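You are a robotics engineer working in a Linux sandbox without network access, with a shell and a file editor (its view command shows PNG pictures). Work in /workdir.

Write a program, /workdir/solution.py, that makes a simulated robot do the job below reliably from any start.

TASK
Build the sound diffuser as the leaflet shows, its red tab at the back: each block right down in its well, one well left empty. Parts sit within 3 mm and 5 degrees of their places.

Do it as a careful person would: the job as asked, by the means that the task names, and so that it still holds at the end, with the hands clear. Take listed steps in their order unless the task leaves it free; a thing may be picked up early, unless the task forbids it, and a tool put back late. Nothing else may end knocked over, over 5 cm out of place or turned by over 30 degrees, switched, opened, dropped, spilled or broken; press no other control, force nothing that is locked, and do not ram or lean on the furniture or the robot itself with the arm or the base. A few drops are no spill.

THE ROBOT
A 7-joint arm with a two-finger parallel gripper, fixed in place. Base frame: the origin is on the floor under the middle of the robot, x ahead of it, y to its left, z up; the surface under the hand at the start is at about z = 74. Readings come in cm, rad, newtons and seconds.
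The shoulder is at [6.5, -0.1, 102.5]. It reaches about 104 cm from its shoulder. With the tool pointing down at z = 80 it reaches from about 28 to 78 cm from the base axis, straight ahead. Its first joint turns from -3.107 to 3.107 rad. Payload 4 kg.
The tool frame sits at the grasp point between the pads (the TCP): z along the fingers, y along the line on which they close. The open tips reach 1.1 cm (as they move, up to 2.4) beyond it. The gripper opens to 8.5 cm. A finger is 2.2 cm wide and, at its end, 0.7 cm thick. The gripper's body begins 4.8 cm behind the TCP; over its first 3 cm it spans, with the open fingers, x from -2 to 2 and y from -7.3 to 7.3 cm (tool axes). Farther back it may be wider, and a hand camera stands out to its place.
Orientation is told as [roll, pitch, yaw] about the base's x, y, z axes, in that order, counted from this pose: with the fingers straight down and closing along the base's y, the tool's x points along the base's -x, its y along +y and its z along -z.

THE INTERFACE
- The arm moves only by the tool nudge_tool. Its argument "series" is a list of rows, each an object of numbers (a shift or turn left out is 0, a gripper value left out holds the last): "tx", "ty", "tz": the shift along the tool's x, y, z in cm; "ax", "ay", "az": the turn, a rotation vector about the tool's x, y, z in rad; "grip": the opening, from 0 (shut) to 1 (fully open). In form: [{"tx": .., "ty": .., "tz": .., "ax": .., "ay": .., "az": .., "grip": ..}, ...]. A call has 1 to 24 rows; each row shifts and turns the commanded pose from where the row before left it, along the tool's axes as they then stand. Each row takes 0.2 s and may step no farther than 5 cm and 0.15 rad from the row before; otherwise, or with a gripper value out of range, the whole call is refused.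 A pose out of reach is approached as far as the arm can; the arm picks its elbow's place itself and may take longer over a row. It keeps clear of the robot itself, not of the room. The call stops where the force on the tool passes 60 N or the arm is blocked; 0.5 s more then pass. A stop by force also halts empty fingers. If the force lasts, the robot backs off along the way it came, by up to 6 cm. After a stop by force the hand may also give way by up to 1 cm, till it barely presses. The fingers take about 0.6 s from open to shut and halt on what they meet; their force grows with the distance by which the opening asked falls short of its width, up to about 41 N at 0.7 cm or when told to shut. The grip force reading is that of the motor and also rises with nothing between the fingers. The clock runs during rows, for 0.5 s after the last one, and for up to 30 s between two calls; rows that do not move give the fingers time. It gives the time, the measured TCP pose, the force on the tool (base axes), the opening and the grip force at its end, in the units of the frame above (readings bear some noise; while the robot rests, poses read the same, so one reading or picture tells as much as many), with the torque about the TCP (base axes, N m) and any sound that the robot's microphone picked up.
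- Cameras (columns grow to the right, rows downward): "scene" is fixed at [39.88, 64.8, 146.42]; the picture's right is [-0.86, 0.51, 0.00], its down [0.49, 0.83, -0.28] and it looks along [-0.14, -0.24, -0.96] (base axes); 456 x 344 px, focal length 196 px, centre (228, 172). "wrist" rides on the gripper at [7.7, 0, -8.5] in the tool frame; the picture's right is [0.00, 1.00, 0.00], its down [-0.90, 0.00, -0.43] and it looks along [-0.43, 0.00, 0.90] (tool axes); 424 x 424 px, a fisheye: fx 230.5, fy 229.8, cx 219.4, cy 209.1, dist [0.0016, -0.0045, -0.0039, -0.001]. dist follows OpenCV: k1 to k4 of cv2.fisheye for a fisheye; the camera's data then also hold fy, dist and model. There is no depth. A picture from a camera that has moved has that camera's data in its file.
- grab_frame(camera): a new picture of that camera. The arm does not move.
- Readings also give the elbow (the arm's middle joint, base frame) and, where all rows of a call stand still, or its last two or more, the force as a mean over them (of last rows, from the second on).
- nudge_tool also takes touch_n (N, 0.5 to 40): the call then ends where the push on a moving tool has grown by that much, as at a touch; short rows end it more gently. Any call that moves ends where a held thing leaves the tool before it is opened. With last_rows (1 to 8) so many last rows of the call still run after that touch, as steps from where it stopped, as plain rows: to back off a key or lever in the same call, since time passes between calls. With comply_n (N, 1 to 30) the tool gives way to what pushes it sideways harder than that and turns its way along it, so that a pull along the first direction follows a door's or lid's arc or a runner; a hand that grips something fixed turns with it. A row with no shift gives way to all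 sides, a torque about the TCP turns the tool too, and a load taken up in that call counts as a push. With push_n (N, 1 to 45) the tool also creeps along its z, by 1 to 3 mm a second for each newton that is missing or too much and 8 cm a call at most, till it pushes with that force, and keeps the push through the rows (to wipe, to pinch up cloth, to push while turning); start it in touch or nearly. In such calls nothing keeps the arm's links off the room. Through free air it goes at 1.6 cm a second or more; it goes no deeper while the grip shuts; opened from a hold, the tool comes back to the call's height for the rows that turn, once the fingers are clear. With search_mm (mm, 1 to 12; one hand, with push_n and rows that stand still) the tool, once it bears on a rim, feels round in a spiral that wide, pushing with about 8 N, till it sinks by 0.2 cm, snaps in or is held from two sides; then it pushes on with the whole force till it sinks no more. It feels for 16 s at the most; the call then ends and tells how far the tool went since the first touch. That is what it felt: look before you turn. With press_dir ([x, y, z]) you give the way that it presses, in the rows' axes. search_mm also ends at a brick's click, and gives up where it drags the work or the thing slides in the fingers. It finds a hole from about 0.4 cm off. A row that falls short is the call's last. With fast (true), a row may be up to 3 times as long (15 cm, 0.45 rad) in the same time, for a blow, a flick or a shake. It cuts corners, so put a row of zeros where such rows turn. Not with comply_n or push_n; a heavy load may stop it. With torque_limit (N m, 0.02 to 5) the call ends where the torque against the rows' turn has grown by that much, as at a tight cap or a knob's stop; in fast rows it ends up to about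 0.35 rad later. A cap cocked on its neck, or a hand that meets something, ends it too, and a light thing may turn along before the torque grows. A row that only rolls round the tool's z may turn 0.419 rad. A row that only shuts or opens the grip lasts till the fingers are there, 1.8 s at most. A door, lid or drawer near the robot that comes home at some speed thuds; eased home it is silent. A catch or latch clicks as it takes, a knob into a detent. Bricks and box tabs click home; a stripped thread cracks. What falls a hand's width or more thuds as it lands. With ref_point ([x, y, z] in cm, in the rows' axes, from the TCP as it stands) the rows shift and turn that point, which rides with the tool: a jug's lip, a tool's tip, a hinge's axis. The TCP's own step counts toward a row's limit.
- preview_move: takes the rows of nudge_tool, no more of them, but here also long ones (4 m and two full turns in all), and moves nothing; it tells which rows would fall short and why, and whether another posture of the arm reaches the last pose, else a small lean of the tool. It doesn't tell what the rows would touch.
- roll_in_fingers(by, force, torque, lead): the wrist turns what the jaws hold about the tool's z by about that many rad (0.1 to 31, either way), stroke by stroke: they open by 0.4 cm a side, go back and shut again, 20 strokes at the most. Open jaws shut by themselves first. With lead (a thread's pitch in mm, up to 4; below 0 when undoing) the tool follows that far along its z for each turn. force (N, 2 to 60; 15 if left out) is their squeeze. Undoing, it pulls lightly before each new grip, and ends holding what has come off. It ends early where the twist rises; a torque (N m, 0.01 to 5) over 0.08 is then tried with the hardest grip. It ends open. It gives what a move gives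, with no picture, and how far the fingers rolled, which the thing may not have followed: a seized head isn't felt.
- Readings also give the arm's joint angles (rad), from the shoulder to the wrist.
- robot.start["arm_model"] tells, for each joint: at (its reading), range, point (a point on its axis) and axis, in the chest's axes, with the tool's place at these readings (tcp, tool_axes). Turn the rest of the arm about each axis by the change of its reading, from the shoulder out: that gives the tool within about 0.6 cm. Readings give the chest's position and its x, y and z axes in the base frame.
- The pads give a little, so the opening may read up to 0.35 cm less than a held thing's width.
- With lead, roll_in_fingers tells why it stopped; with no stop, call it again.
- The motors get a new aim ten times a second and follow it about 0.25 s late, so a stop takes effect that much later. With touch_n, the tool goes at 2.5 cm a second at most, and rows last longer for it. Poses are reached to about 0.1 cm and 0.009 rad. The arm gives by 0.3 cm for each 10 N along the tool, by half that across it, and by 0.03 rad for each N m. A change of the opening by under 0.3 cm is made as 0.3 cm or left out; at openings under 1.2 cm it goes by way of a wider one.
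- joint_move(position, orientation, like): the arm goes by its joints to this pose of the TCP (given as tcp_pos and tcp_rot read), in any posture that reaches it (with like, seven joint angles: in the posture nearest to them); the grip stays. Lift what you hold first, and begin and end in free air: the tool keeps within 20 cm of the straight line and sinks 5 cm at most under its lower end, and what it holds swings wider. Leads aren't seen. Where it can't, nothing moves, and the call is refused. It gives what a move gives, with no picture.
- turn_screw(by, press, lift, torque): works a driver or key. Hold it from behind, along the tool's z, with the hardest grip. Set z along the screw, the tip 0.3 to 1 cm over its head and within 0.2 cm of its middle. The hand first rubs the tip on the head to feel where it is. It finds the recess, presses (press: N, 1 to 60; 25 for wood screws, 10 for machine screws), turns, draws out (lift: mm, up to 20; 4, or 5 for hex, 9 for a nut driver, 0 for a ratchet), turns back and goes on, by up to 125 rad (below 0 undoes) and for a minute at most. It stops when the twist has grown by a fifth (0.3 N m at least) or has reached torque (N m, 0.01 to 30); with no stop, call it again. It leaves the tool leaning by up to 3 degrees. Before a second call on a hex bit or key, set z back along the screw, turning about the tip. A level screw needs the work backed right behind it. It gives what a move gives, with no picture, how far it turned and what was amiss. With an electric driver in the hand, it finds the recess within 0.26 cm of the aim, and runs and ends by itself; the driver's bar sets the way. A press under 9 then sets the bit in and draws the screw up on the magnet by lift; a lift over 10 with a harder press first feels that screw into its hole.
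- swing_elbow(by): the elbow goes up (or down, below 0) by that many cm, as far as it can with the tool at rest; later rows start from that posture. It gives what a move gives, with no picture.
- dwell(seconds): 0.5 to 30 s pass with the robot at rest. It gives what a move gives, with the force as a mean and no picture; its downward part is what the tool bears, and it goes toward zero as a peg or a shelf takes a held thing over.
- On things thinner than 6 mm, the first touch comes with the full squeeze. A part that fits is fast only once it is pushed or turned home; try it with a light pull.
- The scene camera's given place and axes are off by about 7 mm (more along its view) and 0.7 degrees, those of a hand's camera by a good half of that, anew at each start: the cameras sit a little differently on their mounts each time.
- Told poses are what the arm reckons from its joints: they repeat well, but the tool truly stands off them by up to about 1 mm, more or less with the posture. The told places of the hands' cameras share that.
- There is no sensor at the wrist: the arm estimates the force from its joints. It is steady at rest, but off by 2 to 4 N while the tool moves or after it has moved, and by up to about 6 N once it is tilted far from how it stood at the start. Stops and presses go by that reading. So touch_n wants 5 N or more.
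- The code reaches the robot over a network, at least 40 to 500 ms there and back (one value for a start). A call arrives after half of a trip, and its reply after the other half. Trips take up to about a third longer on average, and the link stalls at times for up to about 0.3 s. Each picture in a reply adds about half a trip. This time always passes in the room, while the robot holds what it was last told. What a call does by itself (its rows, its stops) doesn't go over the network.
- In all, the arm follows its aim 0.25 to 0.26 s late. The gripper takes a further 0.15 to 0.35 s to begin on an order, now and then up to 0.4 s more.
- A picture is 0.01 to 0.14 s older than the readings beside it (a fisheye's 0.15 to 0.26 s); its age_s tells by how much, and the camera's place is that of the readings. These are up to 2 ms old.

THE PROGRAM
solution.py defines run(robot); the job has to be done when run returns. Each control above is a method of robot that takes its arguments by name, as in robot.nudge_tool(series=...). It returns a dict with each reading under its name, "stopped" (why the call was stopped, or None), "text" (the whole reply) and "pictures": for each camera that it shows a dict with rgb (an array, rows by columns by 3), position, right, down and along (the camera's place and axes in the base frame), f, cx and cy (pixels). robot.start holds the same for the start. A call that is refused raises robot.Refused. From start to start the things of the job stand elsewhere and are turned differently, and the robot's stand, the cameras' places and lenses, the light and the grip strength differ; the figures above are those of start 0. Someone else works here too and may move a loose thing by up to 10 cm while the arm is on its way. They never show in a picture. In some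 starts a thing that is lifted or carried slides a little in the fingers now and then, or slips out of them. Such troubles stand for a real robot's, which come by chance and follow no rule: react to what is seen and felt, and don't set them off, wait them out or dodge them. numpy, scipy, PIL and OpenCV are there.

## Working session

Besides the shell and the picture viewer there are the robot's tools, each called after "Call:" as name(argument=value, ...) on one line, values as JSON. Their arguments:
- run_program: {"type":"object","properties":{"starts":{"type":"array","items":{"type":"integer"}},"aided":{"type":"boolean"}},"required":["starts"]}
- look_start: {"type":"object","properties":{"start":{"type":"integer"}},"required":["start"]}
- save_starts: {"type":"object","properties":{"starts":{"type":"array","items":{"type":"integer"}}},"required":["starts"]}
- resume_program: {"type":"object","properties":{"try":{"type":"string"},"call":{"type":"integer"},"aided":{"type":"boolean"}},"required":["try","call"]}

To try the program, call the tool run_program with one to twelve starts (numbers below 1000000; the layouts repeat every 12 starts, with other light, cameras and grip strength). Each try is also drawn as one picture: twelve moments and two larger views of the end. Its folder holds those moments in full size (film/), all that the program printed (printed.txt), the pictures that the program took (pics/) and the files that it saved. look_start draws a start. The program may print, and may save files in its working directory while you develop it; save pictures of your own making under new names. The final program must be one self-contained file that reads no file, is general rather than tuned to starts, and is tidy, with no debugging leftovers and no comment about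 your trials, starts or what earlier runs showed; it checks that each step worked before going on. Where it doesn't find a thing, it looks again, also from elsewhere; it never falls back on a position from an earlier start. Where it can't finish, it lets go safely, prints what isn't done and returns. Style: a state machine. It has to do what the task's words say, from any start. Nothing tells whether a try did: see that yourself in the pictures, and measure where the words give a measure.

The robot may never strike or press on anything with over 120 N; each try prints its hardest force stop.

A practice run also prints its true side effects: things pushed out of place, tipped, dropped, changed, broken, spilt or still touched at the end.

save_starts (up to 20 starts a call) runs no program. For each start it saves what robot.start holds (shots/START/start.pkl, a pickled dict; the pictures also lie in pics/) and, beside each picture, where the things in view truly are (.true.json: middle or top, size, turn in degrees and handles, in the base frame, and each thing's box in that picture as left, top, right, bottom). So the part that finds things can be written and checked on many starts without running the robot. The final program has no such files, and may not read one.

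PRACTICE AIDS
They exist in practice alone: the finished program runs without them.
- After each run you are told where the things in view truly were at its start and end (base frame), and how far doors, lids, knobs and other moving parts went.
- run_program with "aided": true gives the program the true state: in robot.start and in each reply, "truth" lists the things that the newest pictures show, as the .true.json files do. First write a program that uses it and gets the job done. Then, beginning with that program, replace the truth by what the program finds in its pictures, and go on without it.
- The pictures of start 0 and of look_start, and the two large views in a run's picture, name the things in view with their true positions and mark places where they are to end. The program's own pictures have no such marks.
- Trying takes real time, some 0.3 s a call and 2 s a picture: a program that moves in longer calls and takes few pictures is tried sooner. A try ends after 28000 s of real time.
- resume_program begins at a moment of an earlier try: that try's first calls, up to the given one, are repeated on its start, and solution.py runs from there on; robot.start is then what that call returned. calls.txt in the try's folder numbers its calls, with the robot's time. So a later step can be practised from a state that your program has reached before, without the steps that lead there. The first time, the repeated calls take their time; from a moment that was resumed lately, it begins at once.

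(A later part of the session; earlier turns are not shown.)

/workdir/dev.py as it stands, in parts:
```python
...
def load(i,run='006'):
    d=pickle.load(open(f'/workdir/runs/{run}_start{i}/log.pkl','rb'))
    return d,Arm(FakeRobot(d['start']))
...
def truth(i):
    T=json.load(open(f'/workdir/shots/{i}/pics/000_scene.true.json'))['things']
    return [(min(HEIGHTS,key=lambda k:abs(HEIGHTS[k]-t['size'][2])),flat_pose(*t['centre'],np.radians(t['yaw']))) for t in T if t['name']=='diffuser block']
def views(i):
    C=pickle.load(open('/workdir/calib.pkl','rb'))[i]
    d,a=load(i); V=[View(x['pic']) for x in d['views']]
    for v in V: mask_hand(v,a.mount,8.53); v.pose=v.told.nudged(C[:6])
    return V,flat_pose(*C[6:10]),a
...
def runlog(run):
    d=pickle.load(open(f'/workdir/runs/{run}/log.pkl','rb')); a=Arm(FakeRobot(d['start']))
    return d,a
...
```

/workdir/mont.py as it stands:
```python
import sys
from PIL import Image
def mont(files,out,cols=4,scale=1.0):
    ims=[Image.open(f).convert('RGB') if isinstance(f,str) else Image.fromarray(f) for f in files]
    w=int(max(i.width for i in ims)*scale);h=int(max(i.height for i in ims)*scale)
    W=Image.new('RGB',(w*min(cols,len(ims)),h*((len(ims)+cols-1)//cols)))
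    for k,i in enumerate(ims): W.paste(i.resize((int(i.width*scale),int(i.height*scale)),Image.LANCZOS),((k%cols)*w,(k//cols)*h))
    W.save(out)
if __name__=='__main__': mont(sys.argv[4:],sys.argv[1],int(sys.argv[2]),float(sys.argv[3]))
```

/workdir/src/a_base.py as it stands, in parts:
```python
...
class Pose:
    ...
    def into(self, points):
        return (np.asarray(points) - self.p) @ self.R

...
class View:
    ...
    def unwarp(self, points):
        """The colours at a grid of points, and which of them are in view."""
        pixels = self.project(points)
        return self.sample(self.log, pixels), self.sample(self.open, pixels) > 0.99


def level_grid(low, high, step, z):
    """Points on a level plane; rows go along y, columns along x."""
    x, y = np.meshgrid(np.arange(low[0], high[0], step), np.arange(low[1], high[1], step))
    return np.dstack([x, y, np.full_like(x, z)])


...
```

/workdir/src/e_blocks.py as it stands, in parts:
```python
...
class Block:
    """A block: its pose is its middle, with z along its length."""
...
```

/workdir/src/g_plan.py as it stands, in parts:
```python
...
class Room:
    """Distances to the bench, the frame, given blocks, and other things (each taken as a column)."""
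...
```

```bash
cd /workdir && cat src/f_depth.py src/f_leaflet.py src/g_plan.py
```

```text
# ---------------------------------------------------------------- what else stands on the bench
FRAME_CORNERS = slab(HALF, [(HALF, 0), (HALF, RIM), (-HALF, RIM), (-HALF, 0)])


def relief(views, frame, blocks, focal=140.0, half=180):
    """Points (frame's axes) of whatever else rises from the bench, by matching pictures taken side by side."""
    reach = np.arange(-half, half + 1) / focal
    rays = np.dstack([*np.meshgrid(reach, reach), -np.ones((len(reach),) * 2)])
    eyes = [frame.into(view.pose.p) for view in views]
    images, masks, textures = [], [], []
    for view, eye in zip(views, eyes):
        colours, seen = view.unwarp(frame.out(eye + rays))
        colours = cv2.GaussianBlur(np.exp(colours / 2), (0, 0), 0.7)
        detail = colours - cv2.GaussianBlur(colours, (0, 0), 3)
        power = np.sqrt(cv2.GaussianBlur((detail ** 2).mean(2), (0, 0), 2))
        images.append(detail / (power + 0.12)[..., None])
        masks.append(cv2.erode(seen.astype(np.float32), np.ones((5, 5), np.uint8)))
        known = np.zeros(view.open.shape, np.uint8)
        for corners in [frame.out(FRAME_CORNERS)] + [block.corners for block in blocks]:
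            paint(known, view, view.pose, corners)
        textures.append(power * (view.sample(grown(known, 7), view.project(frame.out(eye + rays))) < 0.5))
    depth_maps = []
    for k, eye in enumerate(eyes):
        depths = 1 / np.linspace(1 / (eye[2] + 2.5), 1 / 12.0, 110)
        near = [j for j, other in enumerate(eyes) if 3 < np.linalg.norm(other - eye) < 17]
        costs = np.empty((len(depths), *rays.shape[:2]), np.float32)
        for level, depth in enumerate(depths):
            total, count = 0.6 * 0.5, 0.5
            for j in near:
                far = depth + eyes[j][2] - eye[2]
                shift = (eye - eyes[j])[:2] * focal / far + half * (1 - depth / far)
                warp = lambda image: cv2.warpAffine(image, np.c_[np.eye(2) * depth / far, shift], rays.shape[:2],
                                                    flags=cv2.INTER_LINEAR | cv2.WARP_INVERSE_MAP)
                gap = cv2.transform(cv2.absdiff(images[k], warp(images[j])), np.full((1, 3), 1 / 3))
                seen = warp(masks[j])
                total, count = total + np.minimum(cv2.blur(gap, (5, 5)), 0.6) * seen, count + seen
            costs[level] = total / count
        best, least = costs.argmin(0), costs.min(0)
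        costs[abs(np.arange(len(depths))[:, None, None] - best) < 4] = np.inf
        sure = (masks[k] > 0) & (textures[k] > 0.06) & (least < 0.85 * costs.min(0)) & (least < 0.42)
        depth_maps.append(np.where(sure, depths[best], np.nan))
    cloud = []
    for k, eye in enumerate(eyes):
        points = (eye + rays * depth_maps[k][..., None]).reshape(-1, 3)
        points = points[points[:, 2] > 1.2]
        agree, deny = np.zeros(len(points)), np.zeros(len(points))
        for j, other in enumerate(eyes):
            if j != k:
                depth = other[2] - points[:, 2]
                col, row = np.round((points - other)[:, :2].T * focal / depth + half).astype(int)
                inside = (np.minimum(col, row) >= 0) & (np.maximum(col, row) <= 2 * half)
                gap = np.where(inside, depth_maps[j][row * inside, col * inside] - depth, np.nan)
                agree += abs(gap) < 0.9
                deny += gap > 2.0
        cloud.append(points[(agree >= 2) & (agree > deny) | (agree == 1) & (deny == 0)])
    cloud = np.vstack(cloud)
    bare, looks = 0, 0
    for view in views:
        colours, seen = view.unwarp(frame.out(cloud))
        bare, looks = bare + (seen & is_bench(colours - view.table)), looks + seen
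    return solid_part(cloud[bare < 0.5 * looks])


def is_bench(colours):
    """Whether colours, taken against the bench's, are the bench's own."""
    return (abs(chroma(colours)).max(-1) < 0.06) & (abs(colours[..., 1]) < 0.3)


def solid_part(points):
    """The points less the specks that hang in the air."""
    points = points[abs(points).max(1) < 70]
    cells = tuple((points + [70, 70, 0]).astype(int).T)
    counts = np.zeros((141, 141, 71), np.int32)
    np.add.at(counts, cells, 1)
    labels, number = ndimage.label(counts >= 3, np.ones((3, 3, 3)))
    sizes = np.bincount(labels.ravel())
    keep = (sizes >= 14) & (ndimage.sum(counts, labels, np.arange(number + 1)) >= 250)
    keep[0] = False
    return points[keep[labels[cells]]]


# ---------------------------------------------------------------- the leaflet
# Its inks against the paper: brightness, red over green, green over blue (logarithms).
INKS = {"cream": (-0.41, 0.14, 0.3), "orange": (-0.63, 0.29, 0.76), "teal": (-0.78, -0.49, 0.03),
        "brown": (-1.3, 0.23, 0.11), None: (-0.65, -0.01, -0.03)}


def read_design(view, frame, step=0.08):
    """The kind of block for each well, rows from the tab on, as the leaflet's view from above has it; or None."""
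    across, up = np.meshgrid(np.arange(38, -38, -step), np.arange(28, -9, -step))
    colours, seen = view.unwarp(frame.out(np.dstack([HALF + 9 + up / 2, across, up * 0.87])))
    paper = cv2.morphologyEx(cv2.GaussianBlur(colours, (0, 0), 3), cv2.MORPH_CLOSE, np.ones((141, 141), np.uint8))
    ink = colours - paper
    red = (ink[..., 0] - ink[..., 1] > 0.5) & (ink[..., 1] - ink[..., 2] < 0.3)
    printed = (ink[..., 2] < -0.28) & seen & ~red
    labels, _ = ndimage.label(cv2.morphologyEx(printed.astype(np.uint8), cv2.MORPH_OPEN, np.ones((27, 27), np.uint8)))
    for label in np.flatnonzero(np.bincount(labels.ravel()) > 2000)[1:]:
        spots = np.float32(np.argwhere(labels == label)[:, ::-1])
        corners = spots[np.argmax(spots @ [[-1, 1, 1, -1], [-1, -1, 1, 1]], 0)]
        if not 0.93 < len(spots) / (cv2.contourArea(corners) + 1) < 1.1:
            continue
        square = cv2.getPerspectiveTransform(corners, np.float32([[0, 10], [40, 10], [40, 50], [0, 50]]))
        plan, tab = (cv2.warpPerspective(image, square, (40, 50)) for image in (ink, red.astype(np.float32)))
        cells = np.median(plan[10:].reshape(4, 10, 4, 10, 3)[:, 3:8, :, 3:8], (1, 3))
        misses = np.linalg.norm((tone(cells)[:, :, None] - list(INKS.values())) / [0.35, 0.18, 0.22], axis=3)
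        kinds = {well: list(INKS)[misses[well].argmin()] for well in np.ndindex(4, 4)}
        design = {well: kind for well, kind in kinds.items() if kind}
        if len(design) == 15 and misses.min(2).max() < 1.0 and tab[3:10, 15:25].mean() > 0.15:
            return design
    return None


# ---------------------------------------------------------------- room for the hand
class Room:
    """Distances to the bench, the frame, given blocks, and other things (each taken as a column)."""

    CELL, SIZE, HIGH = 0.5, 60.0, 40.0

    def __init__(self, frame, cloud):
        self.frame = frame
        cells = int(2 * self.SIZE / self.CELL)
        cloud = cloud[abs(cloud[:, :2]).max(1) < self.SIZE - self.CELL]
        self.heights = np.zeros((cells, cells))
        np.maximum.at(self.heights, tuple(np.round((cloud[:, :2] + self.SIZE) / self.CELL).astype(int).T), cloud[:, 2])
        free = np.arange(0, self.HIGH, self.CELL) >= self.heights[..., None]
        free[0, 0, 0] = False
        self.field = ndimage.distance_transform_edt(free, self.CELL).astype(np.float32)

    def gaps(self, points, blocks):
        """Each point's distance to the nearest thing, as far as it is under 4 cm."""
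        local = self.frame.into(points)
        gaps = ndimage.map_coordinates(self.field, (local + [self.SIZE, self.SIZE, 0]).T / self.CELL, order=1, mode="nearest")
        beyond = np.c_[abs(local[:, :2]) - HALF, local[:, 2] - RIM]
        to_frame = np.linalg.norm(np.maximum(beyond, 0), axis=1) + np.minimum(beyond.max(1), 0)
        gaps = np.minimum.reduce([gaps - 0.4, local[:, 2], to_frame, np.full(len(gaps), 4.0)])
        for block in blocks:
            near = (points[:, 2] < block.top + 4) & (abs(points[:, :2] - block.pose.p[:2]).max(1) < block.half[2] + 6)
            if near.any():
                gaps[near] = np.minimum(gaps[near], block.distance(points[near]))
        return gaps

    def hand_gap(self, tool, width, blocks):
        points, extra = hand_points(round(width, 1))
        return (self.gaps(tool.out(points), blocks) - extra).min()

    def load_gap(self, block, blocks):
        return self.gaps(skin(block.corners, 1.0), blocks).min()


def worry(gap):
    """What a tight gap costs a plan."""
    return 6 * np.exp(-gap / 0.25) + 1.2 * np.exp(-gap / 1.2)


def grip_pose(block, heading, lean, depth):
    """The tool's pose that takes a standing block by its top, the pads' lowest corner that deep."""
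    R = tool_axes(heading, lean)
    middle = depth - 1.1 * abs(np.sin(lean))
    tip = np.r_[block.pose.p[:2], block.top - middle] + unit(heading) * np.tan(lean) * middle / 2
    return Pose(tip - R[:, 2] * tip_reach(SIDE), R)


def four_ways(pose):
    return pose.heading + np.arange(4) * np.pi / 2


RELEASE = 4.9                               # the opening that lets a block go


class Planner:
    def __init__(self, arm, room):
        self.arm, self.room = arm, room

    def strain(self, tool, rise):
        """What the posture costs, with a straight lift of this much; infinite where the arm can't."""
        slack = min(self.arm.slack(tool), self.arm.slack(tool.shifted(UP * rise)))
        swivel = abs(self.arm.swivel(tool))
        if slack < 0.6 or swivel > 2.75 or self.arm.wrist_bend(tool) > 1.93:
            return np.inf
        return 1.5 * np.exp(-slack / 1.0) + 0.06 * swivel ** 3

    def pick_cost(self, tool, block, others):
        """The cost of taking the block from this pose, and the best opening to come down with."""
        strain = self.strain(tool, self.room.frame.p[2] + 12.0 - (block.top - 2 * block.half[2]))
        if np.isinf(strain):
            return np.inf, None
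        options = []
        for width in (4.7, 5.2, 6.0):
            gap = self.room.hand_gap(tool, width, others)
            options.append((worry(gap) + worry((width - SIDE) / 2) if gap > 0.05 else np.inf, width))
        cost, width = min(options)
        return cost + strain, width

    def place_cost(self, tool, goal, others):
        strain = self.strain(tool, max([b.top for b in others if b.distance(goal.pose.p) < 8] + [TABLE + RIM]) + 1 - TABLE)
        if np.isinf(strain):
            return np.inf
        gap = self.room.hand_gap(tool, RELEASE, others)
        return 0.5 * worry(gap) + strain if gap > 0.1 else np.inf

    def transfer(self, block, goals, others):
        """The cheapest way to bring a standing block to one of the goals: (cost, grip, opening, goal, pose there)."""
        best = (np.inf,)
        depth = min(2.0, FLOOR + HEIGHTS[block.kind] - RIM - 0.3)
        for degrees in (10, 5, 15, 0, 20, -5, -10, 25, -15, 30, -20, 35, -25, 40, -30, 45):
            lean = np.radians(degrees)
            base = 0.3 * abs(degrees - 3) / 10 + 0.12 * max(0, abs(degrees) - 15)
            if base >= best[0]:
                continue
            picks = [(*self.pick_cost(tool, block, others), tool)
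                     for tool in (grip_pose(block, h, lean, depth) for h in four_ways(block.pose))]
            cost, width, grip = min(picks, key=lambda pick: pick[0])
            if base + cost >= best[0]:
                continue
            for goal in goals:
                for heading in four_ways(goal.pose):
                    there = grip_pose(goal, heading, lean, depth)
                    total = base + cost + self.place_cost(there, goal, others)
                    if total < best[0]:
                        best = total, grip, width, goal, there
        return best

    def route(self, goal, width, blocks, load=None, margin=1.5):
        """Stations from the tool's pose to the goal: straight up, across at the least clear height, straight down."""
        start = self.arm.pose
        low = max(start.p[2], goal.p[2])
        for height in np.arange(low, max(low + 1, TABLE + 40), 1.5):
            up, over = (self.arm.within_reach(Pose([*pose.p[:2], height], pose.R), 0.4) for pose in (start, goal))
            across = [self.arm.within_reach(pose, 0.4) for pose in self.arm.path(up, over, 3.0)]
            if all(self.room.hand_gap(pose, width, blocks) > margin
                   and (load is None or self.room.load_gap(load.at(pose @ load.pose), blocks) > margin)
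                   for pose in [up] + across):
                break
        return up, across, goal
```

```bash
cd /workdir && cat src/h_job.py src/x_debug.py dev.py t20.py; ls runs
```

```text
# ---------------------------------------------------------------- the job
class Stuck(Exception):
    """The job can't go on; the text says why."""


def in_hand(tool):
    """How a held block may sit otherwise than thought: along the pads, turned between them, and a little else."""
    def move(pose, n):
        hold = tool.inverse() @ pose
        return tool @ Pose(hold.p + [n[0], n[3], n[1]], turn([n[4], n[2], n[5]]) @ hold.R)
    return move


def like(pose, goal):
    """The goal pose of an upright block, turned by quarter turns and end over end to be nearest this pose."""
    flip = turn([0 if pose.R[2, 2] > 0 else np.pi, 0, 0])
    turns = [turn(UP * k * np.pi / 2) @ goal.R @ flip for k in range(4)]
    return Pose(goal.p, max(turns, key=lambda R: np.trace(R.T @ pose.R)))


class Job:
    """The state machine: each state is a method that returns the next one."""

    def __init__(self, robot):
        self.robot, self.arm = robot, Arm(robot)
        self.error = np.zeros(6)            # the wrist camera's error on its mount
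        self.frame = self.room = self.planner = None
        self.loose, self.seated = [], {}
        self.design = None
        self.block = self.held = self.well = None

    # ---- looking
    def look(self):
        view = View(self.robot.grab_frame(camera="wrist")["pictures"]["wrist"])
        self.arm.pose = view.told @ self.arm.mount.inverse()
        view.pose = view.told.nudged(self.error)
        mask_hand(view, self.arm.mount.nudged(self.error), self.arm.width)
        view.table = table_colour(view, self.frame)
        return view

    def look_from(self, pose):
        self.arm.go(self.arm.within_reach(pose))
        return self.look()

    def camera_over(self, x, y, z, lean=0.38):
        axes = tool_axes(self.frame.heading, lean)
        return Pose(self.frame.out([x, y, z]) - axes @ self.arm.mount.p, axes)

    def rise(self, height):
        pose = self.arm.pose
        if pose.p[2] < height:
            self.arm.go(self.arm.within_reach(Pose([*pose.p[:2], height], pose.R), 0.4))

    def blocks(self, but=None):
        return [block for block in [*self.loose, *self.seated.values()] if block is not but]

    def goal(self, well):
        kind = self.design[well]
        return Block(kind, self.frame @ flat_pose((1.5 - well[0]) * PITCH, (1.5 - well[1]) * PITCH,
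                                                  FLOOR + HEIGHTS[kind] / 2, 0))

    def travel(self, goal, width, step=4.0):
        up, across, goal = self.planner.route(goal, width, self.blocks(), self.held)
        poses = self.arm.path(self.arm.pose, up, step) + across + self.arm.path(across[-1], goal, step) + [goal]
        return self.arm.follow(poses, width=None if self.held else width)

    # ---- states
    def find_frame(self):
        self.frame, match = spot_frame(View(self.robot.start["pictures"]["scene"]))
        self.rise(TABLE + 33)
        self.arm.take(self.robot.swing_elbow(by=15))
        return self.survey

    def survey(self):
        self.rise(TABLE + 33)
        side = np.sign(self.frame.into(self.arm.pose.p)[1]) or 1
        views = [self.look_from(self.camera_over(x, side * way * y, 44))
                 for x, way in ((-10, 1), (1, -1)) for y in (22, 11, 0, -11, -22)]
        if self.room is None:
            self.frame, match = spot_frame(views[7])
            self.frame, error, _ = fit_mount(views[7:8], self.frame, self.error, (6, 3))
            self.frame, error, _ = fit_mount(views, self.frame, error, (5, 3))
            self.arm.go(self.arm.within_reach(Pose(self.frame.out([-4, 0, 30]), tool_axes(self.frame.heading, 0.25))))
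            close = [self.look_from(Pose(self.frame.out([x, 0, z]), tool_axes(self.frame.heading + swivel, lean)))
                     for swivel, lean, x, z in ((0, 0.6, -1, 16), (0, 0.0, -1, 16), (1.4, 0.1, -2, 17), (0, 0.3, -1, 13),
                                                (-1.4, 0.1, -2, 17))]
            self.frame, self.error, count = fit_mount(views + close, self.frame, error, (8, 3, 2), stretch=0.01)
        self.loose = spot_blocks(views, self.frame, (-34, -48), (24, 48), list(self.seated.values()))
        self.room = Room(self.frame, relief(views, self.frame, self.blocks()))
        self.planner = Planner(self.arm, self.room)
        rows = ("teal cream brown orange", "orange brown - teal", "brown cream teal cream", "cream teal orange brown")
        self.design = {(r, c): kind for r, row in enumerate(rows) for c, kind in enumerate(row.split()) if kind != "-"}
        return self.choose

    def choose(self):
        for kind in HEIGHTS:
            wells = [well for well, wanted in self.design.items() if wanted == kind and well not in self.seated]
            if wells and any(b.kind == kind and b.upright for b in self.loose):
                break
        else:
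            return self.finish
        goals = [self.goal(well) for well in wells]
        plans = [(self.planner.transfer(block, goals, self.blocks(block)), block)
                 for block in self.loose if block.kind == kind and block.upright]
        if not plans:
            raise Stuck(f"no standing {kind} block")
        plan, self.block = min(plans, key=lambda plan: plan[0][0])
        if np.isinf(plan[0]):
            raise Stuck("no plan")
        _, self.grip, self.opening, goal, self.there = plan
        self.well = wells[goals.index(goal)]
        return self.approach

    def approach(self):
        self.travel(self.grip.shifted(UP * 5), self.opening)
        view = self.look()
        found = fit_block([view], self.block, self.blocks(self.block), (6, 3, 2))
        if found.score < 0.5:
            return self.survey
        self.grip = found.pose @ self.block.pose.inverse() @ self.grip
        self.block.pose = found.pose
        return self.grasp

    def grasp(self):
        if not self.arm.go(self.grip, 1.0, touch_n=10):
            return self.survey
        if abs(self.arm.grip(0.0) - SIDE) > 0.45:
            self.arm.grip(self.opening)
            return self.survey
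        self.loose.remove(self.block)
        self.held = self.block.at(self.arm.pose.inverse() @ self.block.pose)
        self.held.pose.p[1] = 0.0
        self.look()
        return self.carry

    def carry(self):
        goal = self.goal(self.well)
        near = [b.top for b in self.blocks() if b.distance(goal.pose.p) < 6]
        lift = max(near + [TABLE + RIM]) + 1.5 - (self.frame.p[2] + FLOOR)
        self.travel(self.there.shifted(UP * lift), SIDE, 3.0)
        return self.align

    def holding(self):
        return abs(self.arm.width - SIDE) < 0.45

    def aim(self):
        """Measures the held block and the frame in one picture; gives the tool's pose that seats the block."""
        view = self.look()
        tool = self.arm.pose
        found = self.held.at(tool @ self.held.pose)
        goal = self.goal(self.well).pose
        frame, count = fit_frame(view, self.frame, [found, *self.blocks()], goal.p)
        return like(found.pose, frame @ self.frame.inverse() @ goal) @ self.held.pose.inverse()

    def align(self):
        if not self.holding():
            return self.lost
        seat = self.aim()
        self.arm.go(Pose([*seat.p[:2], self.arm.pose.p[2]], seat.R))
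        self.arm.go(seat.shifted(UP * (RIM - FLOOR + 0.6)), 2.0)
        foot = self.held.pose.out([0, 0, -self.held.half[2]])
        for _ in range(2):
            if not self.holding():
                return self.lost
            seat = self.aim()
            self.miss = self.arm.pose.out(foot) - seat.out(foot)
            if np.linalg.norm(self.miss[:2]) < 0.04:
                break
            self.arm.go(seat.shifted(UP * (RIM - FLOOR + 0.6)))
        self.seat = seat
        return self.insert

    def insert(self):
        pose = self.arm.pose
        depth = pose.p[2] - self.seat.p[2] + 0.3
        self.arm.follow([pose.shifted(-UP * d) for d in np.arange(0.15, depth, 0.15)], touch_n=8)
        return self.release

    def release(self):
        self.arm.grip(RELEASE)
        self.held = None
        self.seated[self.well] = self.goal(self.well)
        self.arm.go(self.arm.pose.shifted(UP * 5))
        self.look()
        return self.choose

    def lost(self):
        self.held = None
        self.arm.grip(FULL_OPEN)
        return self.survey

    def finish(self):
        self.rise(TABLE + 25)
        self.look_from(self.camera_over(0, 0, 40))
        return None


def run(robot):
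    job = Job(robot)
    state = job.find_frame
    try:
        while state:
            state = state()
    except Stuck as trouble:
        print("Not done:", trouble)


import pickle, time as _t, traceback
_L=open('dbg.txt','w'); _PICS=[]; _J=[None]
np.set_printoptions(suppress=True,precision=3,linewidth=200)
def dbg(*a): print(*a,file=_L,flush=True)
class _Spy:
    def __init__(s,r): s._r=r; s.start=r.start; s.Refused=r.Refused; s.n=0; s.truth=None
    def __getattr__(s,name):
        f=getattr(s._r,name)
        def call(**k):
            s.n+=1; o=f(**k)
            if name=='grab_frame':
                s.truth=o.get('truth'); j=_J[0]
                _PICS.append(dict(call=s.n,pic=o['pictures'][k['camera']],truth=s.truth,width=j.arm.width,state=j._state,held=None if j.held is None else (j.held.kind,j.held.pose.p,j.held.pose.R),
                    blocks=[(b.kind,b.pose.p,b.pose.R) for b in j.blocks()],frame=None if j.frame is None else (j.frame.p,j.frame.R),error=j.error,well=j.well,seated=list(j.seated)))
            elif 'tcp_pos' in o:
                extra=[l for l in o['text'].split('\n') if l.split(':')[0] not in ('time_s','tcp_pos','tcp_rot','contact_force','ft_torque','gripper_width','gripper_force','joint angles','elbow','chest position','chest axes',"joints allow a turn about the tool's z of")]
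                dbg(f"    #{s.n} {name} n={len(k.get('series',[]))} t={o['time_s']} p={o['tcp_pos']} F={o['contact_force']} w={o['gripper_width']} gf={o['gripper_force']} q={np.round(o['joint angles'],1).tolist()}",o['stopped'] or '',*extra)
            return o
        return call
def _near_truth(spy,p):
    T=[t for t in spy.truth or [] if t['name']=='diffuser block']
    if not T: return ''
    t=min(T,key=lambda t:np.linalg.norm(np.array(t['centre'])-p))
    return f"truth-est {np.array(t['centre'])-p} yaw {t['yaw']} tilt {t['tilt']}"
_fb=fit_block
def fit_block(views,block,*a,**k):
    o=_fb(views,block,*a,**k)
    if len(views)==1 and _J[0]._state!='survey': dbg(f"   fit#{_J[0].robot.n} {o.kind} score {o.score:.2f}/{o.shown} moved {o.pose.p-block.pose.p} {np.degrees(turn_between(block.pose.R,o.pose.R)).round(1)} yaw {np.degrees(o.pose.heading):.1f} tilt {np.degrees(np.arccos(min(1,abs(o.pose.R[2,2])))):.1f}",_near_truth(_J[0].robot,o.pose.p))
    return o
_ff=fit_frame
def fit_frame(view,frame,*a,**k):
    o=_ff(view,frame,*a,**k); dbg(f"   frame {o[0].p-frame.p} {np.degrees(o[0].heading-frame.heading):.2f} n={o[1]}"); return o
_init=Job.__init__
def _i(s,r): _init(s,r); _J[0]=s; s._state=''
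Job.__init__=_i
def _wrap(name):
    f=getattr(Job,name)
    def g(s):
        s._state=name; dbg(f"{name} #{s.robot.n}"); o=f(s)
        if name=='choose' and s.block is not None and hasattr(s,'grip'): dbg('   ',s.block.kind,s.block.pose.p,s.well,np.degrees(heading_and_lean(s.grip.R)).round(),s.opening)
        if name=='survey': dbg('   ',s.error,s.frame.p,[(b.kind[0],int(b.upright),round(float(b.score),2)) for b in s.loose],list(s.seated))
        if name=='align' and hasattr(s,'miss'): dbg('    miss',s.miss)
        if name=='insert' and hasattr(s,'seat'): dbg('    above seat',s.arm.pose.p-s.seat.p)
        return o
    g.__name__=name
    setattr(Job,name,g)
import inspect
for _n in getattr(Job,'STATES',None) or 'find_frame survey choose approach grasp carry align insert release lost finish calibrate read_leaflet take_stock inspect set_down verify clear_away'.split():
    if hasattr(Job,_n): _wrap(_n)
_run=run
def run(robot):
    t0=_t.process_time()
    try: _run(_Spy(robot))
    except Exception: dbg(traceback.format_exc()); raise
    finally:
        dbg('cpu',_t.process_time()-t0); pickle.dump(dict(start=robot.start,pics=_PICS),open('log.pkl','wb'))
import sys,pickle,time,glob,os
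from PIL import Image
from mont import mont
for f in sorted(glob.glob('/workdir/src/[a-w]_*.py')): exec(compile(open(f).read(),f,'exec'))
class FakeRobot:
    def __init__(s,start): s.start=start
def load(i,run='006'):
    d=pickle.load(open(f'/workdir/runs/{run}_start{i}/log.pkl','rb'))
    return d,Arm(FakeRobot(d['start']))
def draw(view,segs,scale=2,img=None,col=(0,255,0),gain=1):
    if img is None: img=cv2.resize(np.clip(view.rgb*float(gain),0,255).astype(np.uint8),None,fx=scale,fy=scale,interpolation=cv2.INTER_CUBIC)
    for a,b in segs:
        P=np.linspace(a,b,8); uv=(view.project(P)+.5)*scale-.5
        cv2.polylines(img,[(uv*16).round().astype(np.int32)],False,col,1,cv2.LINE_AA,4)
    return img
def hull_segs(c):
    n=len(c)//2
    return [(c[i+k*n],c[(i+1)%n+k*n]) for k in(0,1) for i in range(n)]+[(c[i],c[i+n]) for i in range(n)]
import json
def truth(i):
    T=json.load(open(f'/workdir/shots/{i}/pics/000_scene.true.json'))['things']
    return [(min(HEIGHTS,key=lambda k:abs(HEIGHTS[k]-t['size'][2])),flat_pose(*t['centre'],np.radians(t['yaw']))) for t in T if t['name']=='diffuser block']
def views(i):
    C=pickle.load(open('/workdir/calib.pkl','rb'))[i]
    d,a=load(i); V=[View(x['pic']) for x in d['views']]
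    for v in V: mask_hand(v,a.mount,8.53); v.pose=v.told.nudged(C[:6])
    return V,flat_pose(*C[6:10]),a
def box_segs(b,eye=None):
    S=[]
    for ax in range(3):
        i,j=(ax+1)%3,(ax+2)%3
        for si in(1,-1):
            for sj in(1,-1):
                if eye is not None:
                    l=b.pose.into(eye)
                    if si*l[i]<b.half[i] and sj*l[j]<b.half[j]: continue
                p=np.zeros((2,3)); p[:,ax]=[-1,1]; p[:,i]=si; p[:,j]=sj
                S.append(b.pose.out(p*b.half))
    return S
def show_edges(v,B,scale=4,reach=2,**k):
    im=draw(v,[s for b in B for s in box_segs(b,v.pose.p)],scale)
    for b in B:
        for u in find_edges(v,b,reach,[o for o in B if o is not b],**k)[1]: cv2.circle(im,(((u+.5)*scale-.5)*16).round().astype(int).tolist(),20,(255,0,255),-1,cv2.LINE_AA,4)
    return im
def runlog(run):
    d=pickle.load(open(f'/workdir/runs/{run}/log.pkl','rb')); a=Arm(FakeRobot(d['start']))
    return d,a
def pview(p,a):
    v=View(p['pic']); v.pose=v.told.nudged(p['error']); mask_hand(v,a.mount.nudged(p['error']),p['width'])
    v.tool=v.told@a.mount.inverse()
    return v
def tblocks(p):
    out=[]
    for t in p['truth'] or []:
        if t['name']=='diffuser block':
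            k=min(HEIGHTS,key=lambda k:abs(HEIGHTS[k]-t['size'][2]))
            out.append((Block(k,flat_pose(*t['centre'],np.radians(t['yaw']))),t))
    return out
from dev import *
np.set_printoptions(suppress=True,precision=2,linewidth=200)
ims=[]
def surveys(run):
    d,a=runlog(run); P=[p for p in d['pics'] if p['state']=='survey'][15:]
    for k in range(0,len(P),10): yield P[k:k+10],a
for run in sys.argv[1:]:
    i=int(run.split('start')[1]); c=pickle.load(open(f'v/cloud{i}.pkl','rb')); c=c if isinstance(c,np.ndarray) else c[0]
    for P,a in surveys(run):
        F=Pose(*P[0]['frame']); V=[pview(p,a) for p in P]; room=Room(F,c)
        for v in V: v.table=table_colour(v,F)
        T={}
        for p in P:
            for b,t in tblocks(p): T[tuple(np.round(t['centre']))]=(b,t)
        known=[b for b,t in T.values() if t['tilt']<=2]
        for b,t in T.values():
            if t['tilt']>2 and t['centre'][2]>74:
                t0=time.time(); S=colour_spots(V,b.kind,known,room); t1=time.time()
                ds=np.linalg.norm(S-b.pose.p,axis=1) if len(S) else []
                print(run,b.kind,t['tilt'],'seeds',ds,end=' ')
                if not len(S) or ds.min()>5: print(); continue
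                f=search_pose(V,b.kind,S[ds.argmin()],known)
                print('err',f.pose.p-b.pose.p,'tilt %.0f score %.2f'%(np.degrees(np.arccos(abs(f.pose.R[2,2]))),f.score),round(t1-t0,1),round(time.time()-t1,1))
                v=min(V,key=lambda v:np.linalg.norm(v.project(b.pose.p)-[219,170])); u=(v.project(b.pose.p)*4).astype(int)
                ims.append(draw(v,box_segs(f,v.pose.p),4)[max(0,u[1]-130):u[1]+130,max(0,u[0]-130):u[0]+130])
                if f.score>.55: known.append(f)
mont(ims,'v/a.png',6,1)
002_start1
003_start2
004_start2
005_start3
006_start0
006_start1
006_start10
006_start11
006_start2
006_start3
006_start4
006_start5
006_start6
006_start7
006_start8
006_start9
007_start2
008_start0
008_start1
008_start3
008_start4
008_start5
008_start6
009_start1
010_start1
011_start1
012_start5
```

View /workdir/start0/pics/000_scene.png

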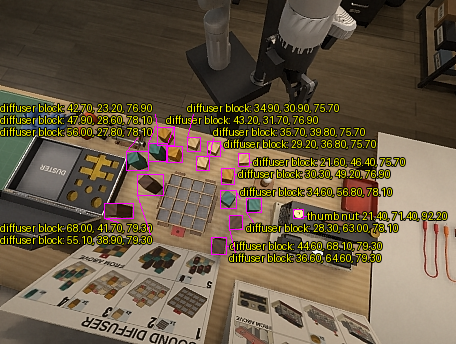

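```bash
cd /workdir && python3 -c "
from dev import *
d,a=runlog('008_start1')
p=d['pics'][40]; print(p.keys()); print(p['truth'][:4]); print([t['name'] for t in p['truth']])
print(d['start'].keys()); print(d['start']['text'][:1500])
"; sed -n 20,60p runs/008_start1/dbg.txt | cut -c1-260; ls runs/008_start1; cat t9.py
```

```text
dict_keys(['call', 'pic', 'truth', 'width', 'state', 'held', 'blocks', 'frame', 'error', 'well', 'seated'])
[{'name': 'diffuser block', 'centre': [48.2, 29.5, 78.1], 'size': [3.8, 3.8, 8.2], 'yaw': -148.0, 'tilt': 0, 'foot_top_z': [74.0, 82.2]}, {'name': 'diffuser block', 'centre': [37.4, 42.6, 76.6], 'size': [3.8, 3.8, 3.4], 'yaw': -136.0, 'tilt': 0, 'foot_top_z': [74.9, 78.3]}, {'name': 'diffuser block', 'centre': [56.4, 38.8, 79.3], 'size': [3.8, 3.8, 10.6], 'yaw': -81.0, 'tilt': 0, 'foot_top_z': [74.0, 84.6]}, {'name': 'diffuser block', 'centre': [33.7, 30.6, 76.9], 'size': [3.8, 3.8, 5.8], 'yaw': 95.0, 'tilt': 0, 'foot_top_z': [74.0, 79.8]}]
['diffuser block', 'diffuser block', 'diffuser block', 'diffuser block', 'diffuser block', 'diffuser block', 'diffuser block', 'diffuser block', 'diffuser block', 'diffuser block', 'diffuser block', 'diffuser block', 'diffuser block', 'diffuser block', 'diffuser block', 'pencil microphone']
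dict_keys(['stopped', 'text', 'time_s', 'tcp_pos', 'tcp_rot', 'contact_force', 'ft_torque', 'gripper_width', 'gripper_force', 'joint angles', 'elbow', 'chest position', 'chest axes', 'truth', 'pictures', 'arm_model'])
time_s: 0.0
tcp_pos: [3.2, 45.87, 103.23]
tcp_rot: [-0.002, 0.0, -0.002]
contact_force: [0.1, 0.0, 0.0]
ft_torque: [0.01, 0.02, 0.0]
gripper_width: 8.52
gripper_force: 0.0
joint angles: [1.613, 0.377, -0.024, 1.433, 0.01, 1.333, 1.503]
elbow: [5.89, 15.49, 141.61]
chest position: [0.0, -0.02, 102.47]
chest axes: [[1.0, 0.0, 0.0], [0.0, 1.0, 0.0], [0.0, 0.0, 1.0]]
    #32 nudge_tool n=13 t=44.2 p=[39.31, 41.57, 90.8] F=[1.2, -1.9, -1.4] w=8.52 gf=0.1 q=[1.4, 0.7, 0.7, 1.4, -0.4, 1.1, -1.2] 
    [-0.166  0.193  0.105 -0.006  0.004 -0.002] [40.494 42.593 73.912] [('c', 1, 0.86), ('c', 1, 0.86), ('c', 1, 0.85), ('c', 1, 0.85), ('t', 1, 0.85), ('o', 1, 0.84), ('t', 1, 0.84), ('t', 1, 0.83), ('b', 1, 0.82), ('t', 1, 0.82), ('o', 1, 0.81), ('b', 1, 0.8
choose #33
    cream [16.062 33.051 75.612] (0, 1) [33.  5.] 6.0
approach #33
    #34 nudge_tool n=16 t=69.6 p=[15.93, 32.97, 83.07] F=[0.6, -1.0, -0.2] w=6.04 gf=0.0 q=[1.4, 0.4, 0.1, 2.2, 0.1, 0.5, -0.8] 
   fit#35 cream score 0.85/33 moved [ 0.025 -0.029  0.   ] [ 0.   0.  -1.1] yaw 121.9 tilt 0.0 truth-est [ 0.012 -0.022  0.088] yaw 32.0 tilt 0
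grasp #35
    #36 nudge_tool n=8 t=72.8 p=[16.09, 32.92, 78.0] F=[0.3, -2.0, -0.4] w=6.04 gf=0.1 q=[1.4, 0.5, 0.1, 2.3, 0.1, 0.3, -0.8] 
    #37 nudge_tool n=3 t=74.9 p=[16.06, 32.97, 78.02] F=[0.2, -1.9, -0.6] w=3.81 gf=36.3 q=[1.4, 0.5, 0.1, 2.2, 0.1, 0.3, -0.8]  mean force: [0.21, -1.91, -0.56]
carry #38
    #39 nudge_tool n=20 t=79.8 p=[43.57, 48.54, 81.95] F=[0.4, -0.7, -1.0] w=3.81 gf=36.8 q=[0.9, 0.9, -0.0, 1.3, 0.0, 0.9, -0.2] 
align #39
   frame [-0.015  0.019  0.   ] 0.05 n=11
    #41 nudge_tool n=3 t=81.2 p=[43.61, 48.75, 81.92] F=[0.2, -1.5, -1.4] w=3.81 gf=36.4 q=[0.9, 0.9, -0.0, 1.2, 0.0, 0.9, -0.1] 
    #42 nudge_tool n=3 t=82.4 p=[43.51, 48.7, 80.88] F=[0.9, -1.2, -0.8] w=3.81 gf=36.3 q=[0.9, 0.9, -0.0, 1.3, 0.0, 0.9, -0.2] 
   frame [0.013 0.041 0.   ] 0.03 n=15
    #44 nudge_tool n=3 t=84.0 p=[43.59, 48.76, 80.9] F=[1.0, -0.9, -0.4] w=3.81 gf=36.2 q=[0.9, 0.9, -0.0, 1.3, 0.0, 0.9, -0.2] 
   frame [0.003 0.037 0.   ] 0.02 n=15
    miss [0.022 0.031 1.973]
insert #45
    #46 nudge_tool n=15 t=88.0 p=[43.62, 48.74, 78.89] F=[-0.2, -1.5, 3.9] w=3.81 gf=36.1 q=[0.9, 0.9, -0.0, 1.3, 0.0, 0.9, -0.2] 
    above seat [ 0.081  0.013 -0.03 ]
release #46
    #47 nudge_tool n=3 t=89.6 p=[43.59, 48.75, 78.7] F=[0.4, -0.6, 0.6] w=4.88 gf=0.1 q=[0.9, 0.9, -0.0, 1.3, 0.0, 0.9, -0.2]  mean force: [0.26, -0.87, 1.69]
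    #48 nudge_tool n=4 t=91.1 p=[43.59, 48.76, 83.7] F=[0.1, -2.8, -1.0] w=4.88 gf=0.2 q=[0.9, 0.9, -0.0, 1.2, 0.0, 1.0, -0.2] 
choose #49
    cream [23.899 27.958 75.612] (2, 1) [138.   5.] 6.0
approach #49
    #50 nudge_tool n=18 t=96.9 p=[24.03, 27.89, 83.05] F=[-0.1, -1.9, 0.6] w=5.97 gf=0.0 q=[0.5, 0.5, -0.6, 2.2, 0.3, 0.5, 1.1] 
   fit#51 cream score 0.78/33 moved [0.049 0.048 0.   ] [ 0.   0.  -1.5] yaw 46.3 tilt 0.0 truth-est [-0.048 -0.106  0.088] yaw -43.0 tilt 0
grasp #51
    #52 nudge_tool n=8 t=100.0 p=[24.12, 27.9, 77.94] F=[0.4, -2.4, 0.2] w=5.97 gf=0.0 q=[0.6, 0.6, -0.4, 2.2, 0.4, 0.4, 1.0] 
    #53 nudge_tool n=3 t=101.7 p=[24.12, 27.89, 77.96] F=[0.4, -2.3, 0.2] w=3.81 gf=36.6 q=[0.6, 0.6, -0.4, 2.2, 0.4, 0.4, 1.0]  mean force: [0.39, -2.38, 0.26]
carry #54
    #55 nudge_tool n=22 t=107.1 p=[37.25, 42.51, 81.88] F=[0.5, -1.4, -0.2] w=3.81 gf=37.1 q=[0.9, 0.7, -0.1, 1.6, 0.1, 0.7, -0.2] 
align #55
   frame [0.072 0.02  0.   ] -0.02 n=39
    #57 nudge_tool n=3 t=108.5 p=[37.42, 42.48, 81.84] F=[0.2, -1.6, -0.3] w=3.81 gf=36.5 q=[0.9, 0.7, -0.1, 1.6, 0.1, 0.7, -0.2] 
    #58 nudge_tool n=3 t=109.7 p=[37.32, 42.5, 80.85] F=[0.3, -1.6, 0.1] w=3.81 gf=37.0 q=[0.9, 0.7, -0.1, 1.6, 0.1, 0.7, -0.2] 
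   frame [0.064 0.102 0.   ] 0.44 n=33
calls.txt
dbg.txt
film
film.png
log.pkl
pics
printed.txt
solution.py
from dev import *
PAT=[r.split() for r in ("teal cream brown orange","orange brown - teal","brown cream teal cream","cream teal orange brown")]
for i in map(int,sys.argv[1:]):
    V,F,a=views(i); P,B=pickle.load(open(f'v/cloud{i}.pkl','rb')); B=[Block(k,Pose(p,R)) for k,p,R in B]
    t0=time.time(); room=Room(F,P); pl=Planner(a,room); placed=[]; out=[]
    for kind in HEIGHTS:
        goals=[Block(kind,F@flat_pose((1.5-r)*PITCH,(1.5-c)*PITCH,FLOOR+HEIGHTS[kind]/2,0)) for r in range(4) for c in range(4) if PAT[r][c]==kind]
        while goals:
            plans=[(pl.transfer(b,goals,[o for o in B if o is not b]+placed),b) for b in B if b.kind==kind]
            p,b=min(plans,key=lambda p:p[0][0])
            if np.isinf(p[0]): out.append(kind+' FAIL'); break
            B.remove(b); goals.remove(p[3])
            out.append(f"{kind[0]} l{np.degrees(heading_and_lean(p[1].R)[1]):.0f} g{room.hand_gap(p[1],p[2],B+placed):.1f}/{room.hand_gap(p[4],RELEASE,B+placed):.1f}")
            placed.append(p[3])
    print(i,' | '.join(out),round(time.time()-t0))
```

```bash
cd /workdir && cat > t21.py <<'E'
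from dev import *
ims=[]
for i in range(12):
    V,F,a=views(i); c=pickle.load(open(f'v/cloud{i}.pkl','rb')); c=c if isinstance(c,np.ndarray) else c[0]
    R=Room(F,c); S=4
    g=F.out(level_grid((-45,-55),(35,55),1/S,0)); 
    acc=0;n=0
    for v in V[:10]:
        col,seen=v.unwarp(g); acc=acc+np.exp(col)*seen[...,None]; n=n+seen
    im=np.clip(acc/np.maximum(n,1)[...,None]-8,0,255).astype(np.uint8).copy()
    px=lambda p:(int((p[0]+45)*S),int((p[1]+55)*S))
    for p in c[::10]: cv2.circle(im,px(p),1,(255,0,int(min(255,p[2]*12))),-1)
    for k,P in truth(i):
        b=Block(k,P); cv2.polylines(im,[cv2.convexHull(np.array([px(q) for q in F.into(b.corners)]))],True,dict(cream=(255,255,255),orange=(255,140,0),teal=(0,255,255),brown=(0,0,0))[k],2)
    s=F.into(a.shoulder); cv2.putText(im,f'{i} sh {s[0]:.0f},{s[1]:.0f},{s[2]:.0f}',(5,15),0,.5,(0,255,0),1)
    ims.append(im)
mont(ims,'v/a.png',6,1)
E
python3 t21.py
```

```text
(no output)
```

View /workdir/v/a.png

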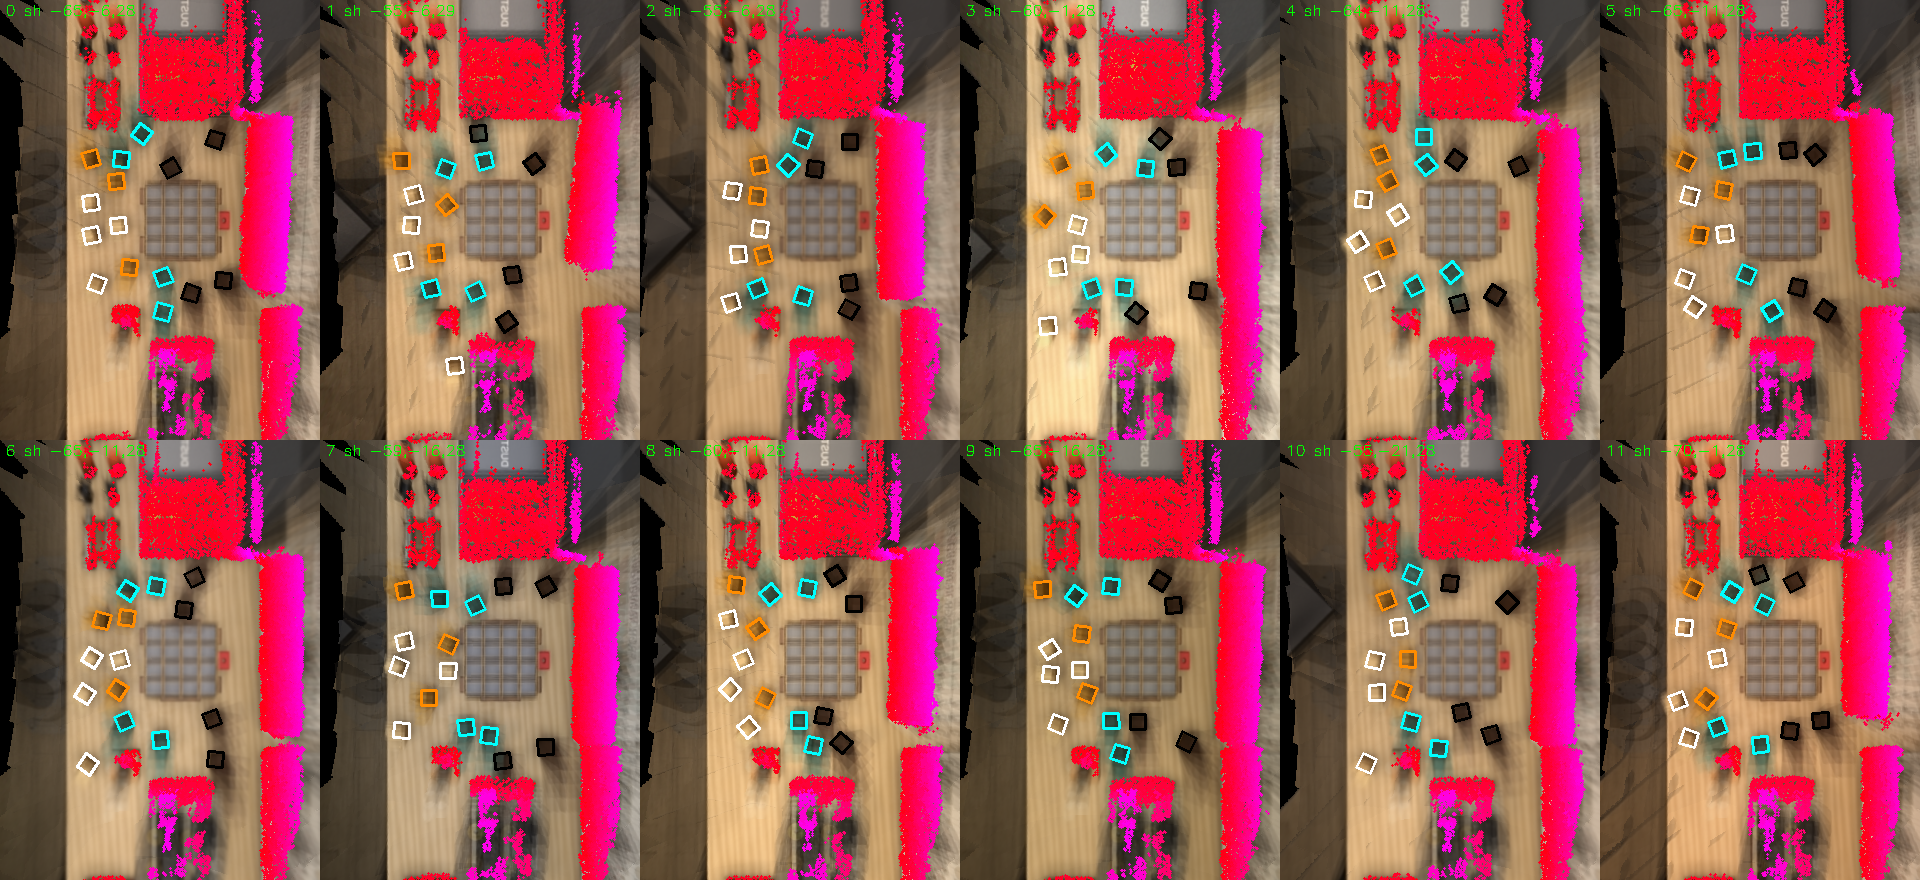

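```bash
cd /workdir && grep -rh -i -A3 "preview" runs/00[2-5]*/printed.txt runs/00[2-5]*/dbg.txt 2>/dev/null | cut -c1-400 | head -20; python3 -c "
from dev import *
d,a=runlog('008_start1')
m=d['start']['arm_model']
for k,v in m.items(): print(k,np.round(v,2).tolist() if not isinstance(v,str) else v)
print(a.upper,a.fore,a.hand_length)
"; grep -h -o "left the tool.*" runs/008*/dbg.txt | sort | uniq -c | head -5; grep -h "stopped" runs/008_start4/dbg.txt | cut -c130-420 | sort | uniq | head -8; python3 - <<'E'
import pickle,glob
for f in glob.glob('/workdir/runs/00[78]*/log.pkl'):
    if 'start3' in f: continue
    d=pickle.load(open(f,'rb')); print(f,sorted({t['tilt'] for p in d['pics'] for t in p['truth'] or [] if t['name']=='diffuser block'}))
E
```

```text
at [1.61, 0.38, -0.02, 1.43, 0.01, 1.33, 1.5]
range [[-3.05, 3.05], [-2.2, 2.2], [-3.05, 3.05], [0.03, 2.53], [-3.05, 3.05], [-2.04, 2.04], [-3.05, 3.05]]
point [[6.0, 0.0, -12.84], [6.54, 0.02, 0.0], [6.85, 7.79, 19.56], [5.88, 15.49, 39.12], [3.9, 35.66, 34.21], [3.2, 45.93, 31.71], [3.2, 45.9, 14.96]]
axis [[0.0, 0.0, 1.0], [-1.0, -0.04, 0.0], [0.02, -0.37, -0.93], [-1.0, -0.06, 0.01], [0.06, -0.97, 0.24], [-1.0, -0.07, -0.0], [-0.0, 0.0, 1.0]]
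      1 left the tool; the commanded pose is now the measured one heard: thud stopped in row 6: the held thing left the tool; the commanded pose is now the measured one
      1 left the tool; the commanded pose is now the measured one stopped in row 19: the held thing left the tool; the commanded pose is now the measured one
      1 left the tool; the commanded pose is now the measured one stopped in row 4: the held thing left the tool; the commanded pose is now the measured one
      1 left the tool; the commanded pose is now the measured one stopped in row 7: the held thing left the tool; the commanded pose is now the measured one
 stopped in row 9: the force on the tool changed by as much as was asked; the commanded pose now lies on the row's line, as far along as the tool got stopped in row 9: the force on the tool changed by as much as was asked; the commanded pose now lies on the row's line, as far along as the t
] stopped in row 6: the force on the tool changed by as much as was asked; the commanded pose now lies on the row's line, as far along as the tool got stopped in row 6: the force on the tool changed by as much as was asked; the commanded pose now lies on the row's line, as far along as the 
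opped in row 15: the force on the tool changed by as much as was asked; the commanded pose now lies on the row's line, as far along as the tool got stopped in row 15: the force on the tool changed by as much as was asked; the commanded pose now lies on the row's line, as far along as the to
stopped in row 15: the force on the tool changed by as much as was asked; the commanded pose now lies on the row's line, as far along as the tool got stopped in row 15: the force on the tool changed by as much as was asked; the commanded pose now lies on the row's line, as far along as the 
topped in row 9: the force on the tool changed by as much as was asked; the commanded pose now lies on the row's line, as far along as the tool got stopped in row 9: the force on the tool changed by as much as was asked; the commanded pose now lies on the row's line, as far along as the too
/workdir/runs/008_start6/log.pkl [0, 1, 3, 8, 104, 129, 130, 140, 141, 143]
/workdir/runs/008_start0/log.pkl [0, 1, 83]
/workdir/runs/008_start5/log.pkl [0, 1, 2, 26, 27, 28, 90]
/workdir/runs/008_start1/log.pkl [0, 1]
/workdir/runs/007_start2/log.pkl [0, 1, 2, 3, 4, 5, 6, 7, 8, 9, 10, 11, 12, 15, 17, 19, 20, 21, 22, 24, 25, 26, 27, 28, 29, 31, 32, 33, 35, 40, 42, 44, 45, 47, 48, 49, 51, 65, 66, 67, 72, 73, 74, 77, 90, 103, 108, 109]
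/workdir/runs/008_start4/log.pkl [0, 1, 3, 10, 12, 14, 20, 41, 69]Traceback (most recent call last):
  File "<string>", line 5, in <module>
    for k,v in m.items(): print(k,np.round(v,2).tolist() if not isinstance(v,str) else v)
                                  ~~~~~~~~^^^^^
    return _wrapfunc(a, 'round', decimals=decimals, out=out)
    return _wrapit(obj, method, *args, **kwds)
    result = getattr(arr, method)(*args, **kwds)
numpy._core._exceptions._UFuncOutputCastingError: Cannot cast ufunc 'multiply' output from dtype('float64') to dtype('bool') with casting rule 'same_kind'
```

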